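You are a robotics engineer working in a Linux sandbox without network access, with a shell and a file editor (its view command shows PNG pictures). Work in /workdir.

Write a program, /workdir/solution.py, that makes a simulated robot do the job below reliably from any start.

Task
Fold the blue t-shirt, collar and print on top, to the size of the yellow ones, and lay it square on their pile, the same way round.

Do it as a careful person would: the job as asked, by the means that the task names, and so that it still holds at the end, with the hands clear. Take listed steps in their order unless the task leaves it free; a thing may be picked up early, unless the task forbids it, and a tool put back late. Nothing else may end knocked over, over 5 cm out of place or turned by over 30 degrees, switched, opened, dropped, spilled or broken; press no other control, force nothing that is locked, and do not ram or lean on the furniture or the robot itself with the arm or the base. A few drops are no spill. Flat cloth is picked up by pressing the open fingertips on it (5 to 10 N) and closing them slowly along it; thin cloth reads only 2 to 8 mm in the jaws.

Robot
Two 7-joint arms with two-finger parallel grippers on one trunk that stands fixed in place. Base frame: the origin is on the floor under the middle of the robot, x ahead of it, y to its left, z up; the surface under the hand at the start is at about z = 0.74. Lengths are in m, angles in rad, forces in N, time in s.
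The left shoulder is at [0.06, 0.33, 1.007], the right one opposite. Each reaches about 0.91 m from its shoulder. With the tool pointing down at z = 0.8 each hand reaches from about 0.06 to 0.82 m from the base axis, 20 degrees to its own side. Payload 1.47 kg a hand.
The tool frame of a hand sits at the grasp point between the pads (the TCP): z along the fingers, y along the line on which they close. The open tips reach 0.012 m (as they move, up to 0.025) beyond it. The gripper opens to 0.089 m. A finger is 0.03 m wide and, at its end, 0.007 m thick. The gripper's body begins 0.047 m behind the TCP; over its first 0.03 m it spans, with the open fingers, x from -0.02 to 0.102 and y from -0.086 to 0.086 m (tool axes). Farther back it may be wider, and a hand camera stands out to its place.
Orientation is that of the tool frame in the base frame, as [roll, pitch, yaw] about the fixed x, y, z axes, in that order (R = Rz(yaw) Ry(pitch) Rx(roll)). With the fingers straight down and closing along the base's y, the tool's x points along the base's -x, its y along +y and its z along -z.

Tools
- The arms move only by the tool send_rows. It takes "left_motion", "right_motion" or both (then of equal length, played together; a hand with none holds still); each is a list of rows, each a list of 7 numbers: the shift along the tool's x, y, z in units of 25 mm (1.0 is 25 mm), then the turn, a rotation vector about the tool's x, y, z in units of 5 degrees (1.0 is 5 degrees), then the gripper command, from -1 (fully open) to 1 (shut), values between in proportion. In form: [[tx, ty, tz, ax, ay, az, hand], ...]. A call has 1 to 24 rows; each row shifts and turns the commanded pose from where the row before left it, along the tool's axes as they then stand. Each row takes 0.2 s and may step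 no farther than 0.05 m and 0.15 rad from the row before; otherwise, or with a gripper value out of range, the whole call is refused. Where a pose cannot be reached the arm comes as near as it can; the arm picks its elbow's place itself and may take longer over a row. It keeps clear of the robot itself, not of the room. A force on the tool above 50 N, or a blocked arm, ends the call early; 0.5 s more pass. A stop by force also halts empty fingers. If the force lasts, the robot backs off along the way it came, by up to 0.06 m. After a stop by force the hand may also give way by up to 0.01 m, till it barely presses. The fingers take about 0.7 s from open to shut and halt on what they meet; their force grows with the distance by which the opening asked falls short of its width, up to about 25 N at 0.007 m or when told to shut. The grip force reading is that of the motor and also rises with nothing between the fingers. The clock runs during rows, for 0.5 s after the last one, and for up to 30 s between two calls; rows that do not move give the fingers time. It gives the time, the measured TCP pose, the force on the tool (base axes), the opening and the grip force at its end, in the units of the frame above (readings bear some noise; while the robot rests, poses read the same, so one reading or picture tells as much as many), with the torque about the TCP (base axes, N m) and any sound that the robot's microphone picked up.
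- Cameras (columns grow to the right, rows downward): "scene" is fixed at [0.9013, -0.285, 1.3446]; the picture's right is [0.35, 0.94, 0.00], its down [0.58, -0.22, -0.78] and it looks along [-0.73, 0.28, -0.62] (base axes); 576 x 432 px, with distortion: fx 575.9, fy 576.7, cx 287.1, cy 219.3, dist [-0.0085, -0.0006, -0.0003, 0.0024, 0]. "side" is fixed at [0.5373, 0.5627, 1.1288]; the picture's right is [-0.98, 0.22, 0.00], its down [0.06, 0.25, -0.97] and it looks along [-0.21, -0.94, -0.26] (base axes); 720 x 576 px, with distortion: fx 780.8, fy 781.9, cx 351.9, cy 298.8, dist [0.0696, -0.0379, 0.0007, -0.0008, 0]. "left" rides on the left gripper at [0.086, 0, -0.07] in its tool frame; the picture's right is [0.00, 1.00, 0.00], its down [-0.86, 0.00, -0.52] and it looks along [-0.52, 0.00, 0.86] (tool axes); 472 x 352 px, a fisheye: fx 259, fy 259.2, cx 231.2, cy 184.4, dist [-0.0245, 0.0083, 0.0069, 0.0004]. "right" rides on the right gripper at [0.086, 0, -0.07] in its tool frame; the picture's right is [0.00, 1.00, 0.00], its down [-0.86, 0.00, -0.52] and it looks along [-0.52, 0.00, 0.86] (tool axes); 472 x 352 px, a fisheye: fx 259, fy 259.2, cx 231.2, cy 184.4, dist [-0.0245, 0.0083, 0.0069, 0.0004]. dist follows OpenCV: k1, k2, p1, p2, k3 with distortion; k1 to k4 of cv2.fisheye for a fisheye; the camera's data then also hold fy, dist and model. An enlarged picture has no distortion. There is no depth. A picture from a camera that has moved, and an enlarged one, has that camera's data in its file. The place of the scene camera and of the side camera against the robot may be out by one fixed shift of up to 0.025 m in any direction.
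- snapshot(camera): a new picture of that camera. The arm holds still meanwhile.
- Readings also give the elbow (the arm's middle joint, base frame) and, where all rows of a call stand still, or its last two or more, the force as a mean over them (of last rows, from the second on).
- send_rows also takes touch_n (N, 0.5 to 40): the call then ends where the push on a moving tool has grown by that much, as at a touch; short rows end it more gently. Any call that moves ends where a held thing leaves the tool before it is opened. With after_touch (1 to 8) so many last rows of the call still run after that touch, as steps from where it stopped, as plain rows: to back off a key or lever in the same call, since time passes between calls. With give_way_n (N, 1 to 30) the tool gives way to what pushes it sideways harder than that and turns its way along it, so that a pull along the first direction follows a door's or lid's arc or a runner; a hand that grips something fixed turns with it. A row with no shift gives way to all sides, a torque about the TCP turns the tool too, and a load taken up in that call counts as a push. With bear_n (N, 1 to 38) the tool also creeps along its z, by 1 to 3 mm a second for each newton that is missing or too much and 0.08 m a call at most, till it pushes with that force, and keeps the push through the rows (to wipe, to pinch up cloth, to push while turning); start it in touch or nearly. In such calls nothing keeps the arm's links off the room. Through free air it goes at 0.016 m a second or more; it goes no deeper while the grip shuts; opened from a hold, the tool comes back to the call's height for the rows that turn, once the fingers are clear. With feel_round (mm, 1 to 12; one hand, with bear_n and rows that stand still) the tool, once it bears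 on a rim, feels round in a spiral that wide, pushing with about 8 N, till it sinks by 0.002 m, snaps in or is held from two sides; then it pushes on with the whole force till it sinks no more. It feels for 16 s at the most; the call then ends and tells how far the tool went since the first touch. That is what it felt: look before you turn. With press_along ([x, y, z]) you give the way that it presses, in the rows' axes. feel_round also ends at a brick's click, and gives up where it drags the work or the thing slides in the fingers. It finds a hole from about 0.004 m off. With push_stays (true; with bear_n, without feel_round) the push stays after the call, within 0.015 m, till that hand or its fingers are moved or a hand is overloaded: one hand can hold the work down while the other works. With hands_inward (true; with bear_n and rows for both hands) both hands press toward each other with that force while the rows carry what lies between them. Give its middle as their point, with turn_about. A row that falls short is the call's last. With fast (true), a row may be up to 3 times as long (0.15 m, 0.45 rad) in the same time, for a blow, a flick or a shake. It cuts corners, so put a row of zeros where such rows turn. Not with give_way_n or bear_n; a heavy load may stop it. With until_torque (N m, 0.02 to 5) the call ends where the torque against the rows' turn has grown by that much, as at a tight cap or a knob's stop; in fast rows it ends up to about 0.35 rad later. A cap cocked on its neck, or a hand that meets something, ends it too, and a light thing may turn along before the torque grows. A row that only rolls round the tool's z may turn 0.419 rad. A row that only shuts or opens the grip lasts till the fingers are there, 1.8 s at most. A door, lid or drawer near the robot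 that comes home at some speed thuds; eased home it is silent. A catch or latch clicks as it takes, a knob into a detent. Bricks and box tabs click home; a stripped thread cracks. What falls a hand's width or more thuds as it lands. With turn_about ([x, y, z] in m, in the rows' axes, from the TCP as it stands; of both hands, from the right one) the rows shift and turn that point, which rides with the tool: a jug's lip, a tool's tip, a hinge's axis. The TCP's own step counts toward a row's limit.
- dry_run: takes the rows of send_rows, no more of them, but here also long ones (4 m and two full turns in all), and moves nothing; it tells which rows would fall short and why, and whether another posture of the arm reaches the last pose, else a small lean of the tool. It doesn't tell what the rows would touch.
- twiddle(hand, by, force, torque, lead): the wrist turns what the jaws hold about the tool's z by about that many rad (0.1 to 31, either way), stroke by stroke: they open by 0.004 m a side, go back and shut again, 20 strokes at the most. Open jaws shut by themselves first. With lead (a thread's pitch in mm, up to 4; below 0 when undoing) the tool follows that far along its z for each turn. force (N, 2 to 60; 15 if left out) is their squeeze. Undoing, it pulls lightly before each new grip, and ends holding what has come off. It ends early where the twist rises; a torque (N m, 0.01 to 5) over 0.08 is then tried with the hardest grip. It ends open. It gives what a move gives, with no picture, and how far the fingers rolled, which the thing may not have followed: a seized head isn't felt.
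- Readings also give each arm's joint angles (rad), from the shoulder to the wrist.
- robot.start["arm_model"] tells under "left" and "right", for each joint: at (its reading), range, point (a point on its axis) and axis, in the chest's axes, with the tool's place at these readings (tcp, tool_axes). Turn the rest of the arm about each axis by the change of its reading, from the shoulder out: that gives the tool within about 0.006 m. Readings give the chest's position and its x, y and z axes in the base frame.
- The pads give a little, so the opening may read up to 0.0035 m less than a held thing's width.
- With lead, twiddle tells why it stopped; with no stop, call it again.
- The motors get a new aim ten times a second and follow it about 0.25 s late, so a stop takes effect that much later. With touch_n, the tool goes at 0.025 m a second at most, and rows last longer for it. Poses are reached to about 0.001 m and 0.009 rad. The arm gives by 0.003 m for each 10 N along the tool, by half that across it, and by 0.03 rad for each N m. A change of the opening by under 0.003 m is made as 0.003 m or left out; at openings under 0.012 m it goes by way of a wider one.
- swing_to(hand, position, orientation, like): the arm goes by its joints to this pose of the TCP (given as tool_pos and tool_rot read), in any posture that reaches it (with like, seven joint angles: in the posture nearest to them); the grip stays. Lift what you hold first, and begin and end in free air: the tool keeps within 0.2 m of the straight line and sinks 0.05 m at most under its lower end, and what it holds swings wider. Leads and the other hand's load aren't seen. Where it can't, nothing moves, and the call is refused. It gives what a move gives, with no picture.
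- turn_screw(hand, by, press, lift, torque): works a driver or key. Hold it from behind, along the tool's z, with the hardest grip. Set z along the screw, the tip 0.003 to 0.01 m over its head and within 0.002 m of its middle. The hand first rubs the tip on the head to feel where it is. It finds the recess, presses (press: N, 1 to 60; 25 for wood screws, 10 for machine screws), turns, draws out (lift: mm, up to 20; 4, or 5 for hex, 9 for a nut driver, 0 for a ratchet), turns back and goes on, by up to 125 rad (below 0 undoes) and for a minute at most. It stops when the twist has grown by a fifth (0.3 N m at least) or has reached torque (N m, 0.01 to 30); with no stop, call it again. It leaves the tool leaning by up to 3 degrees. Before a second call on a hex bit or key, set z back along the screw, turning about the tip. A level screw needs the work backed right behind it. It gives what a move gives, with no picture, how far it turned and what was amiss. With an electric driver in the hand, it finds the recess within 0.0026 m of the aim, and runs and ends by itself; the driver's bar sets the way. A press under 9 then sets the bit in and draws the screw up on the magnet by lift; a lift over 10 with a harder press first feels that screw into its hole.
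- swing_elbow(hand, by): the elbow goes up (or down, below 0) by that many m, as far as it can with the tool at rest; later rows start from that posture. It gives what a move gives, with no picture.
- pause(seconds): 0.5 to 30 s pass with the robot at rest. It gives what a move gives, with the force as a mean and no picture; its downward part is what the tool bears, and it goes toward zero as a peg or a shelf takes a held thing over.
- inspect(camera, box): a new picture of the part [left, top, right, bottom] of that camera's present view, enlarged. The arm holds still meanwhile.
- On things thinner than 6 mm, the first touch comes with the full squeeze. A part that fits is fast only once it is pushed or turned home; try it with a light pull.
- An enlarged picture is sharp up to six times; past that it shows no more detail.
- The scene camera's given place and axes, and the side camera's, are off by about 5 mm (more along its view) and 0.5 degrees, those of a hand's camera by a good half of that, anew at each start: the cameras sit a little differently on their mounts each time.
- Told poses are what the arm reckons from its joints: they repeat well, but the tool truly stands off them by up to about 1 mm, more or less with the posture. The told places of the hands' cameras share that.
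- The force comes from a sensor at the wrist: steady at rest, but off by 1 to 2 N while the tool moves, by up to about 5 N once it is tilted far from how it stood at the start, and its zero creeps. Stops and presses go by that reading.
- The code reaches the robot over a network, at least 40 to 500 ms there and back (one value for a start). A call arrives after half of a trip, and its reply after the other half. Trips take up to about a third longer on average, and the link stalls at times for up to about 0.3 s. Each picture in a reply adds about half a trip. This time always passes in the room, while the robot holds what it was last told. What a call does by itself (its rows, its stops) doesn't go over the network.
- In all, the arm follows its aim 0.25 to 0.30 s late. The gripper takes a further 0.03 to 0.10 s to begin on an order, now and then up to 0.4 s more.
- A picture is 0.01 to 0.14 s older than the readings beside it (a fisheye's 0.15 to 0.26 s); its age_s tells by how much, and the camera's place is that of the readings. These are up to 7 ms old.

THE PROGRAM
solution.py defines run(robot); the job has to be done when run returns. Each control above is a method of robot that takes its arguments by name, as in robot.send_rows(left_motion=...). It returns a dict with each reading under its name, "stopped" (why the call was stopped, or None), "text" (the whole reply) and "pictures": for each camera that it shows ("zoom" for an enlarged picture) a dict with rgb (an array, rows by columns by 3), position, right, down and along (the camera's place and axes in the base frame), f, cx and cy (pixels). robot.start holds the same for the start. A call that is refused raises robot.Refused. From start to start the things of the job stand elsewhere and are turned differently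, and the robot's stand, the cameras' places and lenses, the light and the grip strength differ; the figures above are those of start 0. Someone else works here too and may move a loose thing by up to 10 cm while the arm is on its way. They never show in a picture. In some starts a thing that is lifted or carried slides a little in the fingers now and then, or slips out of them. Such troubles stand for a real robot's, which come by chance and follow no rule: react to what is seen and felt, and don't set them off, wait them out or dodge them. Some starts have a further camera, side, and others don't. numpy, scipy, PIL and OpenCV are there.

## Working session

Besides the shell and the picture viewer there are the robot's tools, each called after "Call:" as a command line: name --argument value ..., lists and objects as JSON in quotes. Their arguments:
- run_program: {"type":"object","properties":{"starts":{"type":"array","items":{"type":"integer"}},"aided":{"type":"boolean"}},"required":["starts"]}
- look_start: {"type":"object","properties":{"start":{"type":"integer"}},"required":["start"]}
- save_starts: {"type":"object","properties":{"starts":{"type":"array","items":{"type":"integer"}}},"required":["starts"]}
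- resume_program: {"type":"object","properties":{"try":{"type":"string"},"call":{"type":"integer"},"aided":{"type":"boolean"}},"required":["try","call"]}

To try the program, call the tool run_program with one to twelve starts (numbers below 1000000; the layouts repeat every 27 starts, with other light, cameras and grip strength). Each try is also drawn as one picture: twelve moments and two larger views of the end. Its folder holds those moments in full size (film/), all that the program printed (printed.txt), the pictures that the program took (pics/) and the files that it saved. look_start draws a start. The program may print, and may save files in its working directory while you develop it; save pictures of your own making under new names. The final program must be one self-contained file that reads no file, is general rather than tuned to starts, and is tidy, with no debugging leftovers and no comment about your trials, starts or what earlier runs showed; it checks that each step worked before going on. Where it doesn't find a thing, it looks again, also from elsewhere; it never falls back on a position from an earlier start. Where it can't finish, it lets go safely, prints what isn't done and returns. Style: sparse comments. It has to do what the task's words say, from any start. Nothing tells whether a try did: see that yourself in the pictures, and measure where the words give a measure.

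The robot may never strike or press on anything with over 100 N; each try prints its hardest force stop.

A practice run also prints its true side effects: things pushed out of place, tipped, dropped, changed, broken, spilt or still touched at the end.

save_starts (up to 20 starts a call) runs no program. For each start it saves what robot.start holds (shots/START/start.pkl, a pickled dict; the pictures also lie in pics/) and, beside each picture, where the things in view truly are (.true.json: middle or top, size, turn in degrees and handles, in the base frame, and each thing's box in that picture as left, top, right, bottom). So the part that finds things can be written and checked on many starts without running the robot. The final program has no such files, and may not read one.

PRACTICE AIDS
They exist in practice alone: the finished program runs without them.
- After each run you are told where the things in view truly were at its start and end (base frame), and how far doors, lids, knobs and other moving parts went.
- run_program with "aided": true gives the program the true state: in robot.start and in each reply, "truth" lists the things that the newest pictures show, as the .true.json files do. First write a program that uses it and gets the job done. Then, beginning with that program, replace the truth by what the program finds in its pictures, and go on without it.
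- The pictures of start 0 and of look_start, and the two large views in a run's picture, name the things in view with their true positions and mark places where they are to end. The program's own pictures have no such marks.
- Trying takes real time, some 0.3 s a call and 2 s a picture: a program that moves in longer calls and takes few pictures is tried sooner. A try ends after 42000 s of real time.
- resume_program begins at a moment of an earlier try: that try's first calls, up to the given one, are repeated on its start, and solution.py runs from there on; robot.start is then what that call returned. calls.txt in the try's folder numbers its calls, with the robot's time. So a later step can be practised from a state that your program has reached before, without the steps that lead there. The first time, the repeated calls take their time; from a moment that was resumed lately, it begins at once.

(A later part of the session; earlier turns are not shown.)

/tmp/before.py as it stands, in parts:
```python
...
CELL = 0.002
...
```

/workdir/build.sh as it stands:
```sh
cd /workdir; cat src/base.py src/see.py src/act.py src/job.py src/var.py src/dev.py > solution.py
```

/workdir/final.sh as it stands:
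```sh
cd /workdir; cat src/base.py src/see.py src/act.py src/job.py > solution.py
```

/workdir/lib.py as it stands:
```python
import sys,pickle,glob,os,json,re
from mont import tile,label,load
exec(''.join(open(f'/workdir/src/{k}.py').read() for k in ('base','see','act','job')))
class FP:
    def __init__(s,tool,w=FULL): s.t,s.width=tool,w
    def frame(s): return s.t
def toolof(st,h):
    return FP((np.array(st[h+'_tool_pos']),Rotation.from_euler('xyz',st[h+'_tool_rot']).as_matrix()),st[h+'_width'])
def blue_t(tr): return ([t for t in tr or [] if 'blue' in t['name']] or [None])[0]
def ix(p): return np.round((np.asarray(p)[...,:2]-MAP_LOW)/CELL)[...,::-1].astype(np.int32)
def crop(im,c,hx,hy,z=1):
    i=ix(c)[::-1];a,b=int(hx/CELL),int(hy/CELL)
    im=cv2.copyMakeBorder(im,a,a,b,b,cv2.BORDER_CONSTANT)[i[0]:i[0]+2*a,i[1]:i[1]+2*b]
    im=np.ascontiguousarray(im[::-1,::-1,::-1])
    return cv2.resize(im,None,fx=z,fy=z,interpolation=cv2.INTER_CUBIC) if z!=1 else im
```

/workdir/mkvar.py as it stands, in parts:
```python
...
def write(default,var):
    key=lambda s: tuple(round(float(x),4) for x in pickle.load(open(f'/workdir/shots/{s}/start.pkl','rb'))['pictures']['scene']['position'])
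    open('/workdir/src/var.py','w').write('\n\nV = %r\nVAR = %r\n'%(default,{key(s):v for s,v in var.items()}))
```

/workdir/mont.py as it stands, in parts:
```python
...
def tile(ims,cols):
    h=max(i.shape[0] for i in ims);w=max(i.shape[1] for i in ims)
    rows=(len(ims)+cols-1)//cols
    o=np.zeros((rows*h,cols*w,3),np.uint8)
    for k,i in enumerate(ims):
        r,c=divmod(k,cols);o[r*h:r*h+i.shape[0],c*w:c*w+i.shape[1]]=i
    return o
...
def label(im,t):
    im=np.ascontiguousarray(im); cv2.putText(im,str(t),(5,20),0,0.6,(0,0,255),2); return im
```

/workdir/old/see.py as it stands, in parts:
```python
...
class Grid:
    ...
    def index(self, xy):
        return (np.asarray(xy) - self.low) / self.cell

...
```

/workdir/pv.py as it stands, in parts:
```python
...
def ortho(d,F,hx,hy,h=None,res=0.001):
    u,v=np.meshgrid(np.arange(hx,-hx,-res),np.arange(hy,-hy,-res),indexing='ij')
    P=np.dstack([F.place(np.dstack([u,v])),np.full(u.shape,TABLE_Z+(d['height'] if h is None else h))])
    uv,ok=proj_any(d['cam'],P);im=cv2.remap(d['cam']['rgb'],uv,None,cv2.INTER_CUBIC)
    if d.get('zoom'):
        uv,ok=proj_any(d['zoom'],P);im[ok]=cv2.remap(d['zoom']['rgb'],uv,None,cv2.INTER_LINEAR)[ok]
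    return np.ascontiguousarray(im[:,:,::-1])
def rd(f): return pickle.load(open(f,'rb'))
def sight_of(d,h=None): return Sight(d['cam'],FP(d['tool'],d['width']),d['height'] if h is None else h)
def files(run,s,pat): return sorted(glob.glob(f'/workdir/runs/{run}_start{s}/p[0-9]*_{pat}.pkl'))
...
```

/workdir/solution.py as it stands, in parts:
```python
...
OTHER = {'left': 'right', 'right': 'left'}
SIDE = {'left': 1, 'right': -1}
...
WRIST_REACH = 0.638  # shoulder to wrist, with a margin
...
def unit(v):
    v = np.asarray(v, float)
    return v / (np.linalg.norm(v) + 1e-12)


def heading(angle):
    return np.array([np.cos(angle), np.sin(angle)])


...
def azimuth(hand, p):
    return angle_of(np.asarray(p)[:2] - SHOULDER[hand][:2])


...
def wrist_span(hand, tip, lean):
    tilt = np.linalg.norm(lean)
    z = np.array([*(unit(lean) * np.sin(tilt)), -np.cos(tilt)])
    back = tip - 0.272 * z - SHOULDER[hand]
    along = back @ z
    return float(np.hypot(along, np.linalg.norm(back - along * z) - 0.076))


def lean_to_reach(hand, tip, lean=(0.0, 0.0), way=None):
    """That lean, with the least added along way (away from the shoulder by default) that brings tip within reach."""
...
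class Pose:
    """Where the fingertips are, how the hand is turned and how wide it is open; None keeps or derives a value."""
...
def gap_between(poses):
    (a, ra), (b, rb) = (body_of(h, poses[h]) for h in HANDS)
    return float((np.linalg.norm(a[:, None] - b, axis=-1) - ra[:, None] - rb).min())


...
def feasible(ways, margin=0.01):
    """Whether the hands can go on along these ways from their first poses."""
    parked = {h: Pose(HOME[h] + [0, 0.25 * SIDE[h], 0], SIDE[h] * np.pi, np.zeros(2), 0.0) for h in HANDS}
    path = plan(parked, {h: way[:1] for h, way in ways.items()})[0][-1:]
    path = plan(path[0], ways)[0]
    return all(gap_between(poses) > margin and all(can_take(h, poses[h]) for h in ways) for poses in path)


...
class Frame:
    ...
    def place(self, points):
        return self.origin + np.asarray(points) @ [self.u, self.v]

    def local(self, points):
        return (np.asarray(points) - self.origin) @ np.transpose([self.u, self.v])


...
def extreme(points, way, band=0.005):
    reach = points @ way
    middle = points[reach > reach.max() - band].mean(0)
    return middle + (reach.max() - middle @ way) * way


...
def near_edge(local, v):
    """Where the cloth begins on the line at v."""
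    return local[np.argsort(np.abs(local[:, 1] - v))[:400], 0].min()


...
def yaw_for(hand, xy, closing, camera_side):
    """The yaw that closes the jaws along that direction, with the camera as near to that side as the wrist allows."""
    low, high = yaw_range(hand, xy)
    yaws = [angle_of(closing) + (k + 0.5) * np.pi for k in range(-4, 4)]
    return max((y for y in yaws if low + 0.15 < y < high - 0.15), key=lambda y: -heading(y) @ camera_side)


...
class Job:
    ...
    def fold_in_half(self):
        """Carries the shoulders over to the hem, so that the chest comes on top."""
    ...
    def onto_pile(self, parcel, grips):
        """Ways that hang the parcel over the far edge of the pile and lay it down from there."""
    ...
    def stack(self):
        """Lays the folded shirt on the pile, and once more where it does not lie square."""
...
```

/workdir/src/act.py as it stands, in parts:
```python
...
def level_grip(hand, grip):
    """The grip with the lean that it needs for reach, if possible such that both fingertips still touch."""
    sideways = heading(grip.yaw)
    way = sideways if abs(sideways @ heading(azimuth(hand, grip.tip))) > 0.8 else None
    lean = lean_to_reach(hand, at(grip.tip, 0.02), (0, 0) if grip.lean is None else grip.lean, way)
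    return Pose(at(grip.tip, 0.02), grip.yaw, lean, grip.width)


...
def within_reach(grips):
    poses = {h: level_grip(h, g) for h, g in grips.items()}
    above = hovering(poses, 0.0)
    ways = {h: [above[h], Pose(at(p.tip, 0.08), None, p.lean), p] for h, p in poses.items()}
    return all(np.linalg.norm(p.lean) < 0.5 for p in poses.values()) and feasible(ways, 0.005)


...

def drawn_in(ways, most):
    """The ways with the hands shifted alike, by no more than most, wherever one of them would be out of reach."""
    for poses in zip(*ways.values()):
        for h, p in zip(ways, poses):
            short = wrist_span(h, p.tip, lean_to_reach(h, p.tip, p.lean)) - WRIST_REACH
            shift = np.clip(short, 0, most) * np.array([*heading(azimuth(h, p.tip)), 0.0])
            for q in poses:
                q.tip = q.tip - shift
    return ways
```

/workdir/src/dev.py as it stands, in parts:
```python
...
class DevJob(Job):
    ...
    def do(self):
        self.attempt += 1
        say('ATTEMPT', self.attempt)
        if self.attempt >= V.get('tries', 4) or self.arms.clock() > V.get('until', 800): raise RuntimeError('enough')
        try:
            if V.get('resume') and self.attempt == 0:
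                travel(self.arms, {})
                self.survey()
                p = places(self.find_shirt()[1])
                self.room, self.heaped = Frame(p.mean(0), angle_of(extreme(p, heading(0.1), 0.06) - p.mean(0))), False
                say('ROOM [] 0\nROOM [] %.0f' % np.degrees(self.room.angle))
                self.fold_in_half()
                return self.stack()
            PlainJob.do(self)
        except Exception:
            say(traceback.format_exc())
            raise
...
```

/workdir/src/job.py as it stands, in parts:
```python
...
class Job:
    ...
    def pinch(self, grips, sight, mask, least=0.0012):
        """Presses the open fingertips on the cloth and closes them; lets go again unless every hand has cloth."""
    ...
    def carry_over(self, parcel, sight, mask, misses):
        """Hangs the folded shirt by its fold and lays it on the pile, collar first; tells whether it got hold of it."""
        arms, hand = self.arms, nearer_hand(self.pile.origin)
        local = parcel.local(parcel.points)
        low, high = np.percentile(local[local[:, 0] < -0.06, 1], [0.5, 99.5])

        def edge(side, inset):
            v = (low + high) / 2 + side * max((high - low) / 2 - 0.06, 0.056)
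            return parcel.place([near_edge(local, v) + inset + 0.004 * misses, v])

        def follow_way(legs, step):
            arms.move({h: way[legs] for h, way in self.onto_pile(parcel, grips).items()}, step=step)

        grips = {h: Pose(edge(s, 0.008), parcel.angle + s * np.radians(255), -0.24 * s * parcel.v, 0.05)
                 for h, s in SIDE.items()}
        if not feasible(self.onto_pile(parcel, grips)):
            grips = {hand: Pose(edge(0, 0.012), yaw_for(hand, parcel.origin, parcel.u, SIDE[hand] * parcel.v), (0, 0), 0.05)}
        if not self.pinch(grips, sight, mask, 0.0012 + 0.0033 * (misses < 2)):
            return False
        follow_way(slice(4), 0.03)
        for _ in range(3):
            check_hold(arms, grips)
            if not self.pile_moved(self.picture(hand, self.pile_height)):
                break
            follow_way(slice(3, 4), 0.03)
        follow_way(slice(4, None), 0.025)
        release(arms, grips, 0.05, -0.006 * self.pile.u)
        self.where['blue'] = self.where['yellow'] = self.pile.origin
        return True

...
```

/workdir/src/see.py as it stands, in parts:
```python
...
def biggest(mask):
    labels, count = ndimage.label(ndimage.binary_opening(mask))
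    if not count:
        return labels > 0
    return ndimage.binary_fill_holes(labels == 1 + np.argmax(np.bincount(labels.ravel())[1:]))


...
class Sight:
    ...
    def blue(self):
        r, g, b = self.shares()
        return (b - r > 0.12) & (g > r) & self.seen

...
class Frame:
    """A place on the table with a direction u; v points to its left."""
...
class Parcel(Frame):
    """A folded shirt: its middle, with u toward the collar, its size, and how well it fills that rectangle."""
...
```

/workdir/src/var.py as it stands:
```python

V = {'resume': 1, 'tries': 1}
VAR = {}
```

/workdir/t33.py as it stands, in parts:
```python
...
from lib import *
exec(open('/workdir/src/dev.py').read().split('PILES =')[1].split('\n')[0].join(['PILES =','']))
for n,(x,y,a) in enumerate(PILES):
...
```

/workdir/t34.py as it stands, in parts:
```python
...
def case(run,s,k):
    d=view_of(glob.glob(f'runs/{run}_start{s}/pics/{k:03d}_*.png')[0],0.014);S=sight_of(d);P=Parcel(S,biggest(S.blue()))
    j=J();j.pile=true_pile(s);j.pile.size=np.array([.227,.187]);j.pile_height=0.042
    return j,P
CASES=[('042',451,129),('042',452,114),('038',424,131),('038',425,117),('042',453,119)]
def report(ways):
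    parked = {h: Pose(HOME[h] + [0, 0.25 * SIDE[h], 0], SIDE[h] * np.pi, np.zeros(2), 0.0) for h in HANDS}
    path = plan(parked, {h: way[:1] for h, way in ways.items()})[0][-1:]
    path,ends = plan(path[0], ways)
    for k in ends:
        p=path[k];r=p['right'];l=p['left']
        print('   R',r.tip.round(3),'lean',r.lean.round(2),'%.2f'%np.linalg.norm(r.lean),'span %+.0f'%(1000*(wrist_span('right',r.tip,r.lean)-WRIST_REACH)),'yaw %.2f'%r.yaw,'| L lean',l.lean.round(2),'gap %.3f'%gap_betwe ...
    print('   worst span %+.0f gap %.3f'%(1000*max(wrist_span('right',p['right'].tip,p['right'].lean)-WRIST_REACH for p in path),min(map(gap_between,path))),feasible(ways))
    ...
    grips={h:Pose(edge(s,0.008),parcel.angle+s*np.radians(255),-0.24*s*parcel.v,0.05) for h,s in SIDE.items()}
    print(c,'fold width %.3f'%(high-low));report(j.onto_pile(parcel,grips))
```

View /workdir/v/a.png

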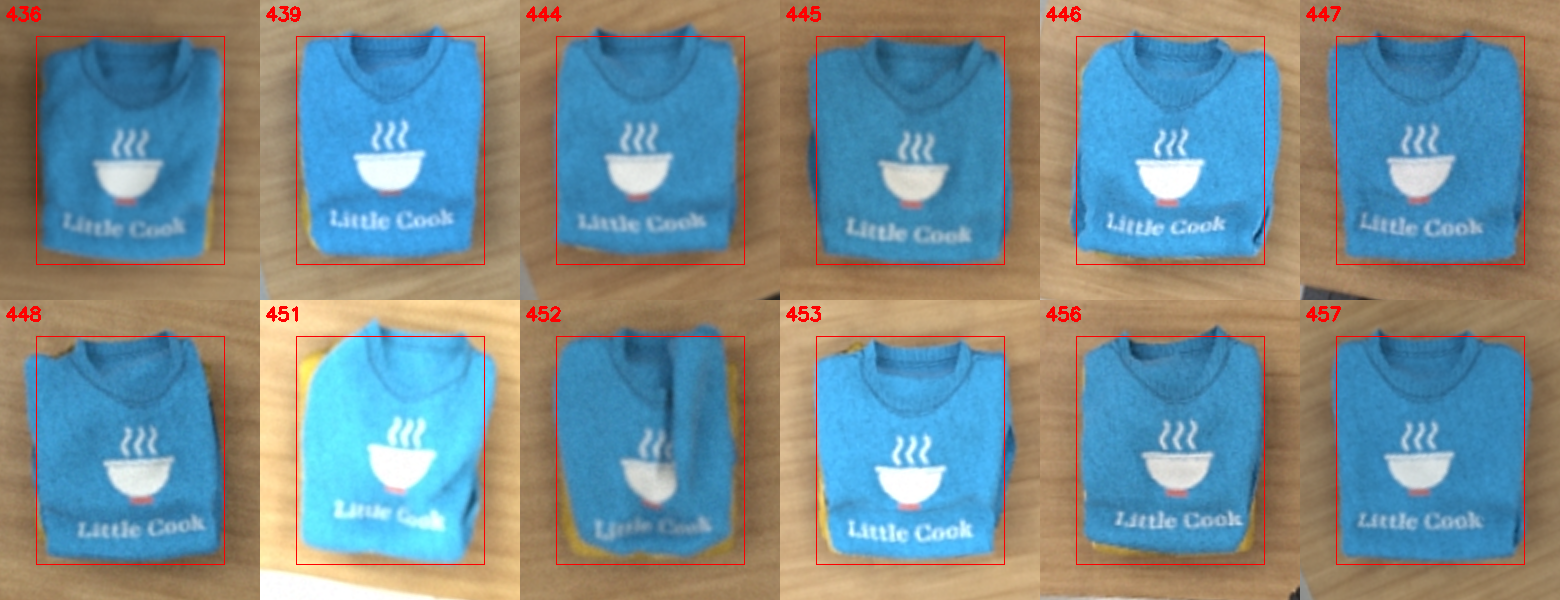

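```bash
cd /workdir && python3 - <<'E'
import re
s=open('src/act.py').read()
old=s[s.index('def drawn_in'):]
new='''def drawn_in(ways, most):
    """The ways with a hand drawn in by no more than most where it is out of reach; the other keeps its distance."""
    for poses in zip(*ways.values()):
        line = unit(poses[0].tip - poses[-1].tip)
        for h, p in zip(ways, poses):
            short = wrist_span(h, p.tip, lean_to_reach(h, p.tip, p.lean)) - WRIST_REACH
            shift = np.clip(short, 0, most) * np.array([*heading(azimuth(h, p.tip)), 0.0])
            for q in poses:
                q.tip = q.tip - (shift if q is p else (shift @ line) * line)
    return ways
'''
open('src/act.py','w').write(s.replace(old,new))
d=open('src/dev.py').read()
d=d.replace("""                self.fold_in_half()
                return self.stack()""","""                if V['resume'] == 1: self.fold_in_half()
                return self.stack()""")
open('src/dev.py','w').write(d)
open('src/var.py','w').write("\nV = {'resume': 2, 'tries': 1}\nVAR = {}\n")
E
head -20 pv.py
cat > t35.py <<'E'
from t34 import *
for c in CASES:
    j,parcel=case(*c);local=parcel.local(parcel.points);low,high=np.percentile(local[local[:,0]<-0.06,1],[0.5,99.5])
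    def edge(side,inset):
        v=(low+high)/2+side*max((high-low)/2-0.06,0.056);return parcel.place([near_edge(local,v)+inset,v])
    grips={h:Pose(edge(s,0.008),parcel.angle+s*np.radians(255),-0.24*s*parcel.v,0.05) for h,s in SIDE.items()}
    s=-1;way=heading(parcel.angle-s*np.radians(40))
    old=parcel.local(grips['right'].tip)
    grips['right']=Pose(extreme(parcel.points,-way)+0.012*way,parcel.angle+s*np.radians(230),np.zeros(2),0.05)
    print(c,'fold width %.3f'%(high-low),old.round(3),parcel.local(grips['right'].tip).round(3),'within',within_reach(grips),'gap %.3f'%gap_between({h:level_grip(h,g) for h,g in grips.items()}))
    w=j.onto_pile(parcel,grips);report(w)
    print('   R local',[(1000*j.pile.local(p.tip[:2])).round().astype(int).tolist() for p in w['right'][3:]])
    print('   L local',[(1000*j.pile.local(p.tip[:2])).round().astype(int).tolist() for p in w['left'][3:]])
E
sh final.sh; python3 t35.py; cp old/final_042.py solution.py
```

```text
# pv.py RUN starts pattern which hx hy cols [out]: ortho mosaics of saved finds (zoom pictures)
from lib import *
def proj_any(cam,P):
    if cam.get('model')=='fisheye' or (len(cam.get('dist',[]))==4): return project(cam,P)
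    d=P-cam['position'];x,y,z=(d@np.asarray(cam[k]) for k in ('right','down','along'))
    uv=np.stack([cam['cx']+cam['f']*x/z,cam['cy']+cam.get('fy',cam['f'])*y/z],-1).astype(np.float32)
    return uv,((uv>=0)&(uv<np.array(cam['rgb'].shape[1::-1])-1)).all(-1)
def ortho(d,F,hx,hy,h=None,res=0.001):
    u,v=np.meshgrid(np.arange(hx,-hx,-res),np.arange(hy,-hy,-res),indexing='ij')
    P=np.dstack([F.place(np.dstack([u,v])),np.full(u.shape,TABLE_Z+(d['height'] if h is None else h))])
    uv,ok=proj_any(d['cam'],P);im=cv2.remap(d['cam']['rgb'],uv,None,cv2.INTER_CUBIC)
    if d.get('zoom'):
        uv,ok=proj_any(d['zoom'],P);im[ok]=cv2.remap(d['zoom']['rgb'],uv,None,cv2.INTER_LINEAR)[ok]
    return np.ascontiguousarray(im[:,:,::-1])
def rd(f): return pickle.load(open(f,'rb'))
def sight_of(d,h=None): return Sight(d['cam'],FP(d['tool'],d['width']),d['height'] if h is None else h)
def files(run,s,pat): return sorted(glob.glob(f'/workdir/runs/{run}_start{s}/p[0-9]*_{pat}.pkl'))
def starts_of(run,arg): return sorted(int(p.split('start')[1]) for p in glob.glob(f'/workdir/runs/{run}_start*')) if arg=='all' else list(map(int,arg.split(',')))
if __name__=='__main__':
    run,st,pat,which,hx,hy,cols=sys.argv[1:8];res=float(sys.argv[8]) if len(sys.argv)>8 else 0.001;ims=[]
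('042', 451, 129) fold width 0.178 [-0.104 -0.053] [-0.102 -0.067] within True gap 0.037
   R [ 0.532 -0.059  0.78 ] lean [0. 0.] 0.00 span -168 yaw -3.90 | L lean [ 0.03 -0.24] gap 0.037
   R [ 0.581 -0.053  0.89 ] lean [-0.02  0.22] 0.22 span -123 yaw -3.90 | L lean [ 0.05 -0.46] gap 0.101
   R [ 0.651 -0.046  1.051] lean [-0.03  0.28] 0.28 span -4 yaw -3.90 | L lean [ 0.06 -0.52] gap 0.105
   R [0.506 0.478 1.046] lean [0.51 1.28] 1.38 span +3 yaw -3.86 | L lean [ 0.08 -0.51] gap 0.116
   R [0.503 0.477 1.011] lean [0.49 1.24] 1.33 span +0 yaw -3.86 | L lean [ 0.08 -0.51] gap 0.116
   R [0.473 0.492 0.991] lean [0.44 1.24] 1.31 span +0 yaw -3.86 | L lean [ 0.08 -0.51] gap 0.115
   R [0.306 0.466 0.822] lean [0.11 0.49] 0.50 span -1 yaw -3.86 | L lean [ 0.05 -0.32] gap 0.093
   R [0.276 0.462 0.793] lean [0.12 0.43] 0.45 span -4 yaw -3.86 | L lean [ 0.04 -0.24] gap 0.073
   worst span +3 gap 0.037 True
   R local [[133, -92], [130, -92], [103, -73], [-66, -72], [-96, -72]]
   L local [[151, 34], [148, 34], [107, 54], [-62, 54], [-92, 54]]
('042', 452, 114) fold width 0.186 [-0.102 -0.055] [-0.099 -0.075] within True gap 0.041
   R [ 0.649 -0.071  0.78 ] lean [0. 0.] 0.00 span -68 yaw -4.01 | L lean [ 0.   -0.24] gap 0.041
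   R [ 0.699 -0.071  0.89 ] lean [0.   0.22] 0.22 span -27 yaw -4.01 | L lean [ 0.   -0.46] gap 0.105
   R [ 0.769 -0.071  1.044] lean [0.28 0.38] 0.48 span -2 yaw -4.01 | L lean [ 0.21 -0.6 ] gap 0.115
   R [0.75  0.278 1.039] lean [0.89 1.02] 1.36 span +0 yaw -4.19 | L lean [ 0.36 -0.46] gap 0.119
   R [0.749 0.28  1.004] lean [0.87 1.01] 1.33 span +0 yaw -4.19 | L lean [ 0.28 -0.47] gap 0.119
   R [0.72  0.299 0.984] lean [0.68 0.88] 1.11 span -2 yaw -4.19 | L lean [ 0.16 -0.48] gap 0.118
   R [0.56  0.327 0.822] lean [0.26 0.4 ] 0.48 span -4 yaw -4.19 | L lean [-0.06 -0.32] gap 0.111
   R [0.531 0.332 0.793] lean [0.23 0.33] 0.40 span -1 yaw -4.19 | L lean [-0.04 -0.24] gap 0.090
   worst span +0 gap 0.041 True
   R local [[136, -94], [135, -93], [103, -80], [-59, -80], [-89, -80]]
   L local [[144, 38], [141, 39], [98, 52], [-64, 52], [-94, 52]]
('038', 424, 131) fold width 0.174 [-0.105 -0.056] [-0.102 -0.074] within True gap 0.040
   R [ 0.513 -0.051  0.78 ] lean [0. 0.] 0.00 span -179 yaw -4.01 | L lean [ 0.   -0.24] gap 0.040
   R [ 0.563 -0.051  0.89 ] lean [-0.    0.22] 0.22 span -144 yaw -4.01 | L lean [ 0.   -0.46] gap 0.104
   R [ 0.633 -0.051  1.043] lean [-0.    0.28] 0.28 span -32 yaw -4.01 | L lean [ 0.   -0.52] gap 0.109
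   R [0.505 0.475 1.038] lean [0.5  1.26] 1.36 span +0 yaw -3.86 | L lean [ 0.08 -0.51] gap 0.119
   R [0.503 0.477 1.003] lean [0.49 1.24] 1.33 span +0 yaw -3.86 | L lean [ 0.08 -0.51] gap 0.119
   R [0.471 0.486 0.983] lean [0.35 1.06] 1.11 span -0 yaw -3.86 | L lean [ 0.08 -0.51] gap 0.118
   R [0.312 0.461 0.822] lean [0.12 0.49] 0.50 span -5 yaw -3.86 | L lean [ 0.05 -0.32] gap 0.097
   R [0.282 0.456 0.793] lean [0.12 0.41] 0.43 span -3 yaw -3.86 | L lean [ 0.04 -0.24] gap 0.073
   worst span +0 gap 0.040 True
   R local [[132, -95], [130, -93], [99, -79], [-61, -79], [-91, -79]]
   L local [[145, 35], [142, 37], [100, 51], [-61, 51], [-91, 51]]
('038', 425, 117) fold width 0.157 [-0.109 -0.056] [-0.105 -0.066] within True gap 0.033
   R [ 0.663 -0.055  0.78 ] lean [0. 0.] 0.00 span -49 yaw -3.90 | L lean [ 0.03 -0.24] gap 0.033
   R [ 0.713 -0.049  0.89 ] lean [-0.02  0.22] 0.22 span -2 yaw -3.90 | L lean [ 0.05 -0.46] gap 0.096
   R [ 0.783 -0.041  1.047] lean [0.34 0.43] 0.55 span -1 yaw -3.90 | L lean [ 0.22 -0.58] gap 0.105
   R [0.746 0.282 1.042] lean [0.89 1.02] 1.36 span +0 yaw -4.19 | L lean [ 0.36 -0.47] gap 0.110
   R [0.745 0.285 1.007] lean [0.87 1.01] 1.33 span +0 yaw -4.19 | L lean [ 0.28 -0.47] gap 0.110
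   R [0.721 0.307 0.987] lean [0.73 0.94] 1.19 span -0 yaw -4.19 | L lean [ 0.16 -0.48] gap 0.109
   R [0.558 0.335 0.822] lean [0.27 0.42] 0.50 span -3 yaw -4.19 | L lean [-0.06 -0.32] gap 0.103
   R [0.529 0.341 0.793] lean [0.24 0.35] 0.43 span -1 yaw -4.19 | L lean [-0.04 -0.24] gap 0.083
   worst span +0 gap 0.033 True
   R local [[132, -91], [131, -89], [103, -71], [-62, -71], [-92, -71]]
   L local [[146, 32], [143, 33], [100, 51], [-64, 51], [-94, 51]]
('042', 453, 119) fold width 0.166 [-0.099 -0.059] [-0.093 -0.075] within True gap 0.037
   R [ 0.566 -0.065  0.78 ] lean [0. 0.] 0.00 span -141 yaw -4.01 | L lean [ 0.   -0.24] gap 0.037
   R [ 0.616 -0.065  0.89 ] lean [0.   0.22] 0.22 span -102 yaw -4.01 | L lean [ 0.   -0.46] gap 0.101
   R [ 0.686 -0.065  1.032] lean [0.02 0.29] 0.29 span -3 yaw -4.01 | L lean [ 0.   -0.52] gap 0.108
   R [0.685 0.278 1.027] lean [0.48 0.69] 0.85 span -0 yaw -4.21 | L lean [ 0.07 -0.49] gap 0.113
   R [0.682 0.278 0.992] lean [0.45 0.66] 0.80 span -0 yaw -4.21 | L lean [ 0.02 -0.5 ] gap 0.113
   R [0.641 0.286 0.972] lean [0.34 0.58] 0.68 span -4 yaw -4.21 | L lean [-0.1  -0.51] gap 0.113
   R [0.494 0.315 0.822] lean [0.13 0.25] 0.28 span -6 yaw -4.21 | L lean [-0.06 -0.32] gap 0.088
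   R [0.465 0.32  0.793] lean [0.12 0.19] 0.23 span -6 yaw -4.21 | L lean [-0.05 -0.24] gap 0.068
   worst span -0 gap 0.037 True
   R local [[143, -80], [140, -80], [98, -80], [-52, -80], [-82, -80]]
   L local [[135, 48], [132, 48], [90, 48], [-59, 48], [-89, 48]]
```

```bash
cd /workdir && python3 - <<'E'
s=open('src/job.py').read()
old=s[s.index("        grips = {h: Pose(edge(s, 0.008)"):s.index("        if not self.pinch(grips, sight, mask, 0.0012 + 0.0033")]
new='''        both = {h: Pose(edge(s, 0.008), parcel.angle + s * np.radians(255), -0.24 * s * parcel.v, 0.05)
                for h, s in SIDE.items()}
        slant = heading(parcel.angle + SIDE[hand] * np.radians(40))  # a corner grip lets the far hand reach out level
        corner = Pose(extreme(parcel.points, -slant) + (0.009 + 0.004 * misses) * slant,
                      parcel.angle - SIDE[hand] * np.radians(230), np.zeros(2), 0.05)
        alone = {hand: Pose(edge(0, 0.012), yaw_for(hand, parcel.origin, parcel.u, SIDE[hand] * parcel.v), (0, 0), 0.05)}
        grips = next((g for g in (both, {**both, OTHER[hand]: corner}) if feasible(self.onto_pile(parcel, g))), alone)
'''
open('src/job.py','w').write(s.replace(old,new))
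E
sh build.sh; python3 -c "import ast;ast.parse(open('solution.py').read())"; sed -n 98,104p runs/042_start451/calls.txt | cut -c1-150; sed -n 86,91p runs/042_start452/calls.txt | cut -c1-150
```

```text
98 225.3 s pause
99 225.6 s snapshot
100 230.6 s send_rows
101 234.1 s swing_to
102 235.3 s pause
103 235.5 s snapshot
104 239.7 s send_rows
86 191.9 s pause
87 191.9 s snapshot
88 196.0 s send_rows
89 197.0 s pause
90 197.1 s snapshot
91 201.6 s send_rows
```

Call:
resume_program --try "042_start452" --call 89

```text
start 452: the program ran to its end; ended at 283 s after 45 calls; force stops 0; side effects: none; picture: runs/043_start452/film.png
truly, at the start (base frame, m): blue t-shirt middle [0.644, 0.162, 0.772], its own corners (two of the hem, then the upper outer ends) [[0.566, 0.177, 0.741], [0.638, 0.167, 0.741], [0.669, 0.055, 0.741], [0.609, 0.25, 0.741]], the middle of its top edge [0.72, 0.12, 0.745], 21% lying open; folded yellow t-shirt middle [0.632, 0.395, 0.771], turned -100.0 degrees; folded yellow t-shirt middle [0.641, 0.392, 0.75], turned -102.0 degrees
truly, at the end (base frame, m): blue t-shirt middle [0.626, 0.396, 0.795], its own corners (two of the hem, then the upper outer ends) [[0.704, 0.414, 0.789], [0.683, 0.355, 0.791], [0.692, 0.4, 0.795], [0.658, 0.414, 0.79]], the middle of its top edge [0.745, 0.383, 0.784], 31% lying open
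Attempt 1 failed: the shirt is not folded square to the size of the others.
          ^^^^^^^^^^^^^^^^^^^^^^^^^^^^
RuntimeError: enough
```

Call:
resume_program --try "042_start451" --call 102

```text
start 451: the program ran to its end; ended at 339 s after 49 calls; force stops 0; side effects: none; picture: runs/044_start451/film.png
truly, at the start (base frame, m): blue t-shirt middle [0.42, 0.319, 0.772], its own corners (two of the hem, then the upper outer ends) [[0.342, 0.303, 0.741], [0.413, 0.321, 0.741], [0.482, 0.228, 0.741], [0.355, 0.387, 0.741]], the middle of its top edge [0.506, 0.307, 0.745], 20% lying open; folded yellow t-shirt middle [0.36, 0.548, 0.771], turned -81.0 degrees; folded yellow t-shirt middle [0.371, 0.559, 0.75], turned -84.0 degrees
truly, at the end (base frame, m): blue t-shirt middle [0.361, 0.543, 0.795], its own corners (two of the hem, then the upper outer ends) [[0.393, 0.543, 0.789], [0.41, 0.498, 0.787], [0.427, 0.575, 0.792], [0.4, 0.542, 0.792]], the middle of its top edge [0.484, 0.555, 0.774], 31% lying open; folded yellow t-shirt middle [0.36, 0.548, 0.771], turned -81.0 degrees; folded yellow t-shirt middle [0.371, 0.559, 0.75], turned -84.0 degrees
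Attempt 1 failed: the shirt is not folded square to the size of the others.
          ^^^^^^^^^^^^^^^^^^^^^^^^^^^^
RuntimeError: enough
```

```bash
cd /workdir; for r in 043_start452 044_start451; do echo $r; grep -E "CHECK|PINCH|PILE|carry_over" runs/$r/log.txt | cut -c1-260; ls runs/$r; done; cat t32.py
```

```text
043_start452
PILE [0.632 0.397] -9.5 [0.229 0.189] height 0.0474
PILE [0.632 0.398] -10.3 [0.228 0.19 ] height 0.0474
CHECK table [230. 194.] fill 0.90 up True pile [228. 190.] 
 26 carry_over send_[13] t=242.1 real=4 L 0.644 0.166 0.945 w0.0496 F1 q-0.1,0.5,1.5 | R 0.647 -0.172 0.945 w0.0500 F1 q-0.1,0.5,1.3 
 27 carry_over send_[4] t=244.3 real=2 L 0.644 0.069 0.850 w0.0496 F1 q0.1,0.7,1.7 | R 0.647 -0.073 0.845 w0.0500 F1 q0.1,0.8,1.5 
 30 carry_over send_[3] t=245.8 real=12 L 0.643 0.068 0.777 w0.0500 F1 q0.1,0.8,1.7 | R 0.647 -0.072 0.774 w0.0500 F4 q0.1,0.8,1.5 
 31 carry_over send_[6] t=252.8 real=152 L 0.646 0.064 0.775 w0.0076 F7 q0.1,0.8,1.7 | R 0.648 -0.070 0.775 w0.0076 F7 q0.1,0.8,1.5 
PINCH carry_over True {'l': ([0.644, 0.062], 255, [-0.0, -0.24], 0.0076), 'r': ([0.647, -0.073], -230, [0.0, 0.0], 0.0076)} gap 0.040
 32 carry_over send_[24] t=258.3 real=105 L 0.770 0.342 1.059 w0.0068 F2 q-0.4,0.7,1.0 | R 0.741 0.182 1.046 w0.0048 F4 q0.3,0.9,1.5 
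 33 carry_over send_[3] t=259.8 real=30 L 0.773 0.421 1.059 w0.0064 F2 q-0.5,0.8,0.9 | R 0.735 0.262 1.038 w0.0048 F5 q0.5,1.2,1.5 
 35 carry_over send_[17] t=264.1 real=101 L 0.551 0.474 0.824 w0.0068 F2 q-0.7,0.4,0.7 | R 0.526 0.327 0.824 w0.0044 F4 q0.9,1.2,2.0 
 36 carry_over send_[7] t=266.9 real=32 L 0.543 0.476 0.943 w0.0496 F0 q-0.7,0.2,0.7 | R 0.516 0.329 0.940 w0.0500 F1 q0.9,1.0,2.0 
CHECK laid [228. 220.] fill 0.86 up True pile [228. 190.] ('edges', [[1.0, 15.0], [-0.0, 15.0]], 'angle 2.2')
calls.txt
film
film.png
log.txt
p01_survey_right.pkl
p02_survey_left.pkl
p03_measure_pile_yellow.pkl
p04_do_blue.pkl
p05_measure_pile_yellow.pkl
p06_stack_blue.pkl
p07_carry_over_left.pkl
p08_carry_over_right.pkl
p09_carry_over_left.pkl
p10_stack_blue.pkl
pics
printed.txt
solution.py
044_start451
PILE [0.363 0.552] 8.5 [0.227 0.188] height 0.0375
PILE [0.363 0.552] 8.1 [0.227 0.189] height 0.0375
CHECK table [231. 188.] fill 0.85 up True pile [227. 189.] 
 29 carry_over send_[13] t=295.4 real=3 L 0.522 0.173 0.945 w0.0500 F1 q0.6,0.0,1.5 | R 0.529 -0.161 0.947 w0.0505 F1 q-0.1,0.1,1.2 
 30 carry_over send_[4] t=297.8 real=2 L 0.521 0.074 0.851 w0.0500 F0 q0.7,0.3,1.6 | R 0.528 -0.059 0.844 w0.0505 F1 q0.1,0.4,1.5 
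 33 carry_over send_[3] t=299.9 real=9 L 0.521 0.072 0.776 w0.0500 F1 q0.7,0.4,1.4 | R 0.529 -0.060 0.774 w0.0505 F2 q0.1,0.6,1.5 
 34 carry_over send_[6] t=302.9 real=48 L 0.524 0.069 0.774 w0.0075 F8 q0.7,0.4,1.4 | R 0.531 -0.058 0.775 w0.0073 F7 q0.1,0.6,1.5 
PINCH carry_over True {'l': ([0.522, 0.067], 261, [0.03, -0.24], 0.0075), 'r': ([0.529, -0.06], -224, [0.0, 0.0], 0.0073)} gap 0.034
 35 carry_over send_[24] t=308.4 real=100 L 0.568 0.379 1.061 w0.0073 F3 q0.1,0.2,1.0 | R 0.566 0.224 1.054 w0.0060 F3 q0.2,0.6,1.4 
 36 carry_over send_[9] t=311.5 real=52 L 0.510 0.617 1.061 w0.0073 F4 q-0.4,0.5,0.6 | R 0.500 0.455 1.040 w0.0053 F6 q0.9,1.2,1.4 
 38 carry_over send_[17] t=316.1 real=92 L 0.267 0.600 0.816 w0.0075 F8 q-0.3,-0.0,0.3 | R 0.278 0.455 0.815 w0.0053 F5 q1.3,1.2,2.0 
 39 carry_over send_[7] t=319.1 real=35 L 0.257 0.599 0.933 w0.0495 F1 q-0.3,-0.4,0.6 | R 0.267 0.454 0.929 w0.0505 F1 q1.3,1.0,2.0 
CHECK laid [232. 214.] fill 0.86 up True pile [227. 189.] ('edges', [[12.0, 5.0], [-6.0, 20.0]], 'angle -1.3')
calls.txt
film
film.png
log.txt
p01_survey_right.pkl
p02_survey_left.pkl
p03_measure_pile_yellow.pkl
p04_do_blue.pkl
p05_measure_pile_yellow.pkl
p06_stack_blue.pkl
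p07_carry_over_left.pkl
p08_carry_over_right.pkl
p09_carry_over_left.pkl
p10_stack_blue.pkl
pics
printed.txt
solution.py
# t32.py run:start ...: stage views and measures of resumed dev runs
from pv import *
U=[0.03,0.07,0.12,0.17,0.22,0.26,0.30,0.34,0.38];ims=[]
for a in sys.argv[1:]:
    run,s=a.split(':');fs=files(run,s,'fold_sides_blue');ps=files(run,s,'stack_blue')
    for f in fs[:2]+fs[-1:]+ps[:1]+ps[-1:]:
        d=rd(f);S=sight_of(d);m=biggest(S.blue());p=places(m)
        if f==fs[-1]:
            sh,_=find_collar(m,angle_of(extreme(p,heading(0.15),0.06)-extreme(p,-heading(0.15),0.02)));L=sh.local(p)
            print(a,*[' '.join('%3d'%(1000*(sg*L[np.abs(L[:,0]-u)<0.005,1]).max()) for u in U)+' |' for sg in (-1,1)])
        if f in ps: print('   off %d'%(1000*Parcel(S,m).off_middle()))
        ims.append(label(ortho(d,Frame((p.min(0)+p.max(0))/2,0),0.24,0.19,res=0.0012),'%s %s'%(s,os.path.basename(f)[:3])))
cv2.imwrite('v/b.png',tile(ims,5))
```

```bash
cd /workdir && cat > t36.py <<'E'
# t36.py run:start ...: parcel on the table, hanging, and on the pile, in resumed dev runs
from pv import *
ims=[]
for a in sys.argv[1:]:
    run,s=a.split(':');ps=files(run,s,'stack_blue')
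    for f in ps[:1]+ps[-1:]:
        d=rd(f);S=sight_of(d);m=biggest(S.blue());P=Parcel(S,m);L=P.local(P.points)
        print(a,(1000*P.size).round(),'fill %.2f'%P.fill,'widths',[int(1000*np.ptp(L[np.abs(L[:,0]-u)<0.005,1])) for u in (-0.09,-0.05,0,0.05,0.08)],'print %.1f motif %.1f'%(len(P.print)*CELL**2*1e4,len(P.motif)*CELL**2*1e4))
        ims.append(label(ortho(d,Frame(P.origin,P.angle),0.15,0.14,res=0.0008),'%s %s'%(s,os.path.basename(f)[:3])))
cv2.imwrite('v/b.png',tile(ims,4))
E
python3 t36.py 043:452 044:451; ls runs/043_start452/film runs/043_start452/pics
```

```text
043:452 [230. 194.] fill 0.90 widths [185, 191, 185, 173, 160] print 42.6 motif 29.4
043:452 [228. 220.] fill 0.86 widths [181, 198, 203, 216, 210] print 36.2 motif 27.3
044:451 [231. 188.] fill 0.85 widths [175, 185, 181, 170, 161] print 38.0 motif 25.4
044:451 [232. 214.] fill 0.86 widths [169, 188, 199, 210, 207] print 39.0 motif 31.7
runs/043_start452/film:
00_0s.png
01_20s.png
02_45s.png
03_66s.png
04_84s.png
05_104s.png
06_120s.png
07_144s.png
08_178s.png
09_212s.png
10_253s.png
11_283s.png

runs/043_start452/pics:
120_right.json
120_right.png
124_left.json
124_left.png
127_left.json
127_left.png
130_left.json
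130_left.png
134_right.json
134_right.png
135_zoom.json
135_zoom.png
138_left.json
138_left.png
141_left.json
141_left.png
142_zoom.json
142_zoom.png
146_left.json
146_left.png
147_right.json
147_right.png
153_left.json
153_left.png
160_left.json
160_left.png
161_zoom.json
161_zoom.png
```

View /workdir/v/b.png

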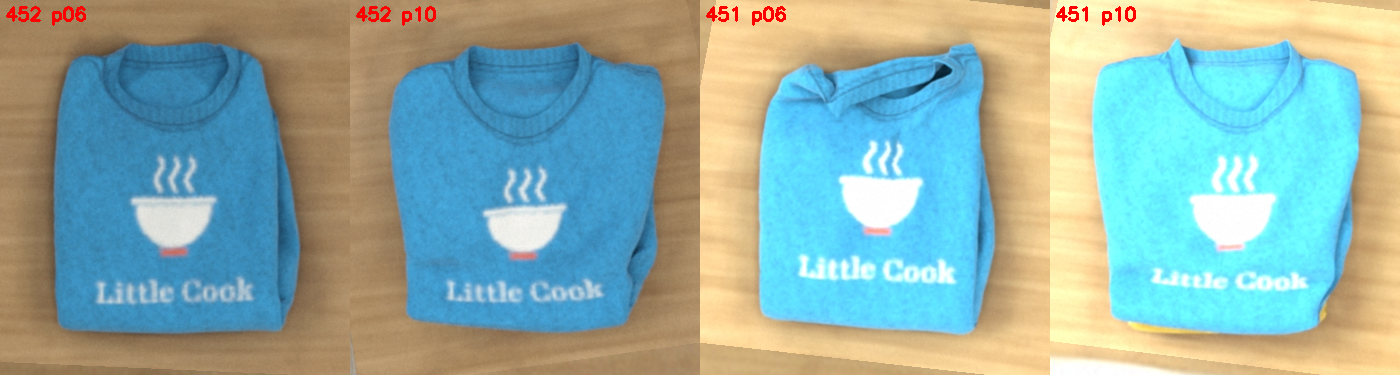

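View /workdir/runs/043_start452/film.png

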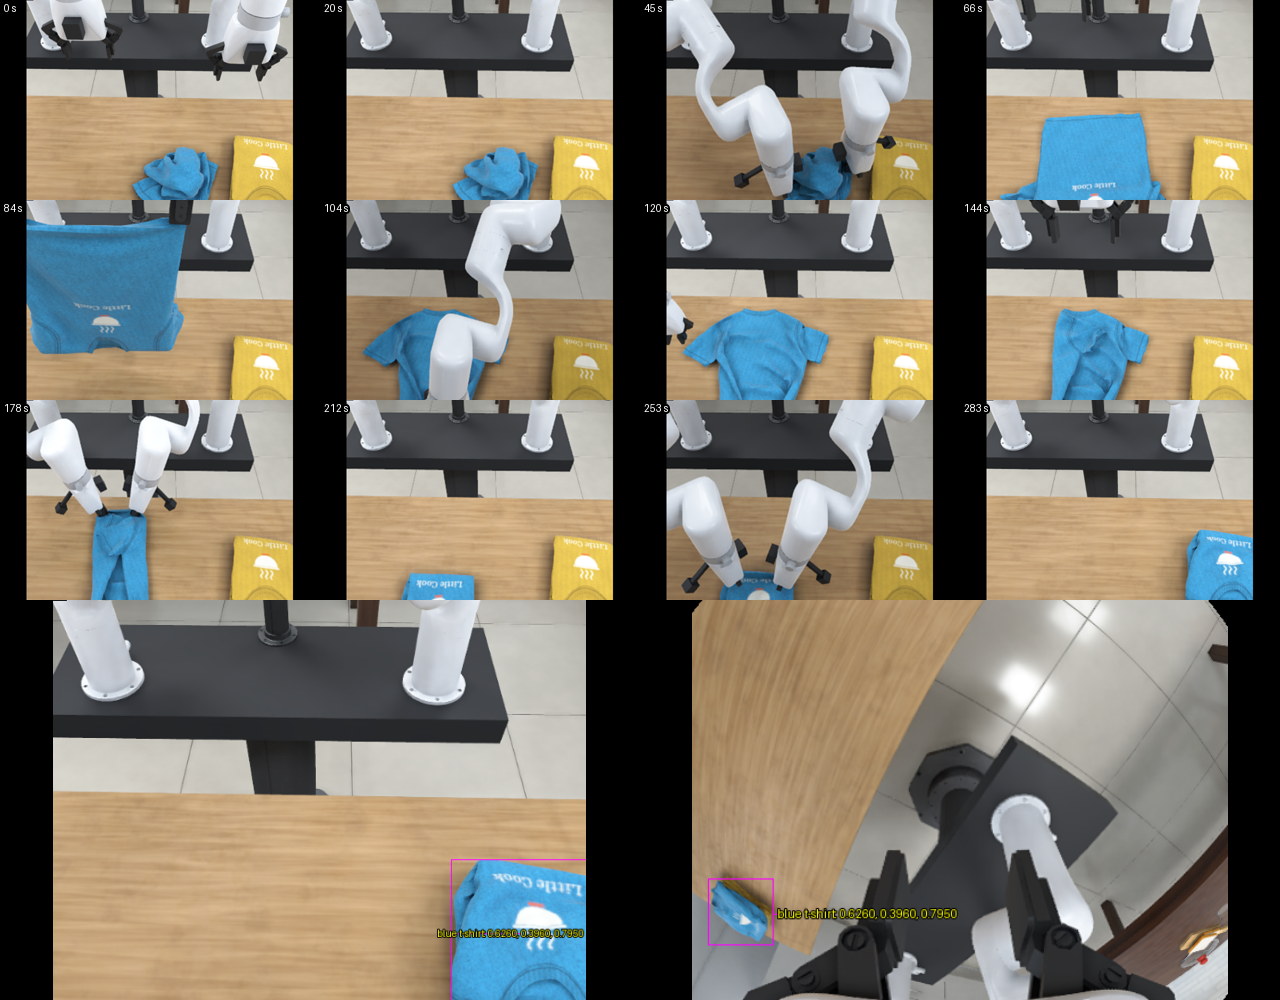

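```bash
cd /workdir && python3 - <<'E'
s=open('src/job.py').read()
old=s[s.index("        slant = heading(parcel.angle"):s.index("        alone = {hand")]
new='''        slant = heading(parcel.angle + SIDE[hand] * np.radians(40))  # a corner grip lets the far hand reach out level
        corner = Pose(extreme(parcel.points, -slant) + (0.009 + 0.004 * misses) * slant,
                      parcel.angle - SIDE[hand] * np.radians(270 - V['slant']), V['lean'] * SIDE[hand] * parcel.v, 0.05)
'''
open('src/job.py','w').write(s.replace(old,new))
open('src/var.py','w').write("\nV = {'resume': 2, 'tries': 1, 'slant': 15, 'lean': 0.12}\nVAR = {}\n")
E
sh build.sh; python3 -c "import ast;ast.parse(open('solution.py').read())"
```

```text
(no output)
```

Call:
resume_program --try "042_start452" --call 89

```text
start 452: the program ran to its end; ended at 311 s after 59 calls; force stops 0; side effects: none; picture: runs/045_start452/film.png
truly, at the start (base frame, m): blue t-shirt middle [0.644, 0.162, 0.772], its own corners (two of the hem, then the upper outer ends) [[0.566, 0.177, 0.741], [0.638, 0.167, 0.741], [0.669, 0.055, 0.741], [0.609, 0.25, 0.741]], the middle of its top edge [0.72, 0.12, 0.745], 21% lying open; folded yellow t-shirt middle [0.632, 0.395, 0.771], turned -100.0 degrees; folded yellow t-shirt middle [0.641, 0.392, 0.75], turned -102.0 degrees
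truly, at the end (base frame, m): blue t-shirt middle [0.631, 0.397, 0.795], its own corners (two of the hem, then the upper outer ends) [[0.717, 0.405, 0.795], [0.672, 0.358, 0.787], [0.691, 0.392, 0.8], [0.676, 0.405, 0.792]], the middle of its top edge [0.745, 0.372, 0.783], 30% lying open
Attempt 1 failed: the shirt is not folded square to the size of the others.
          ^^^^^^^^^^^^^^^^^^^^^^^^^^^^
RuntimeError: enough
```

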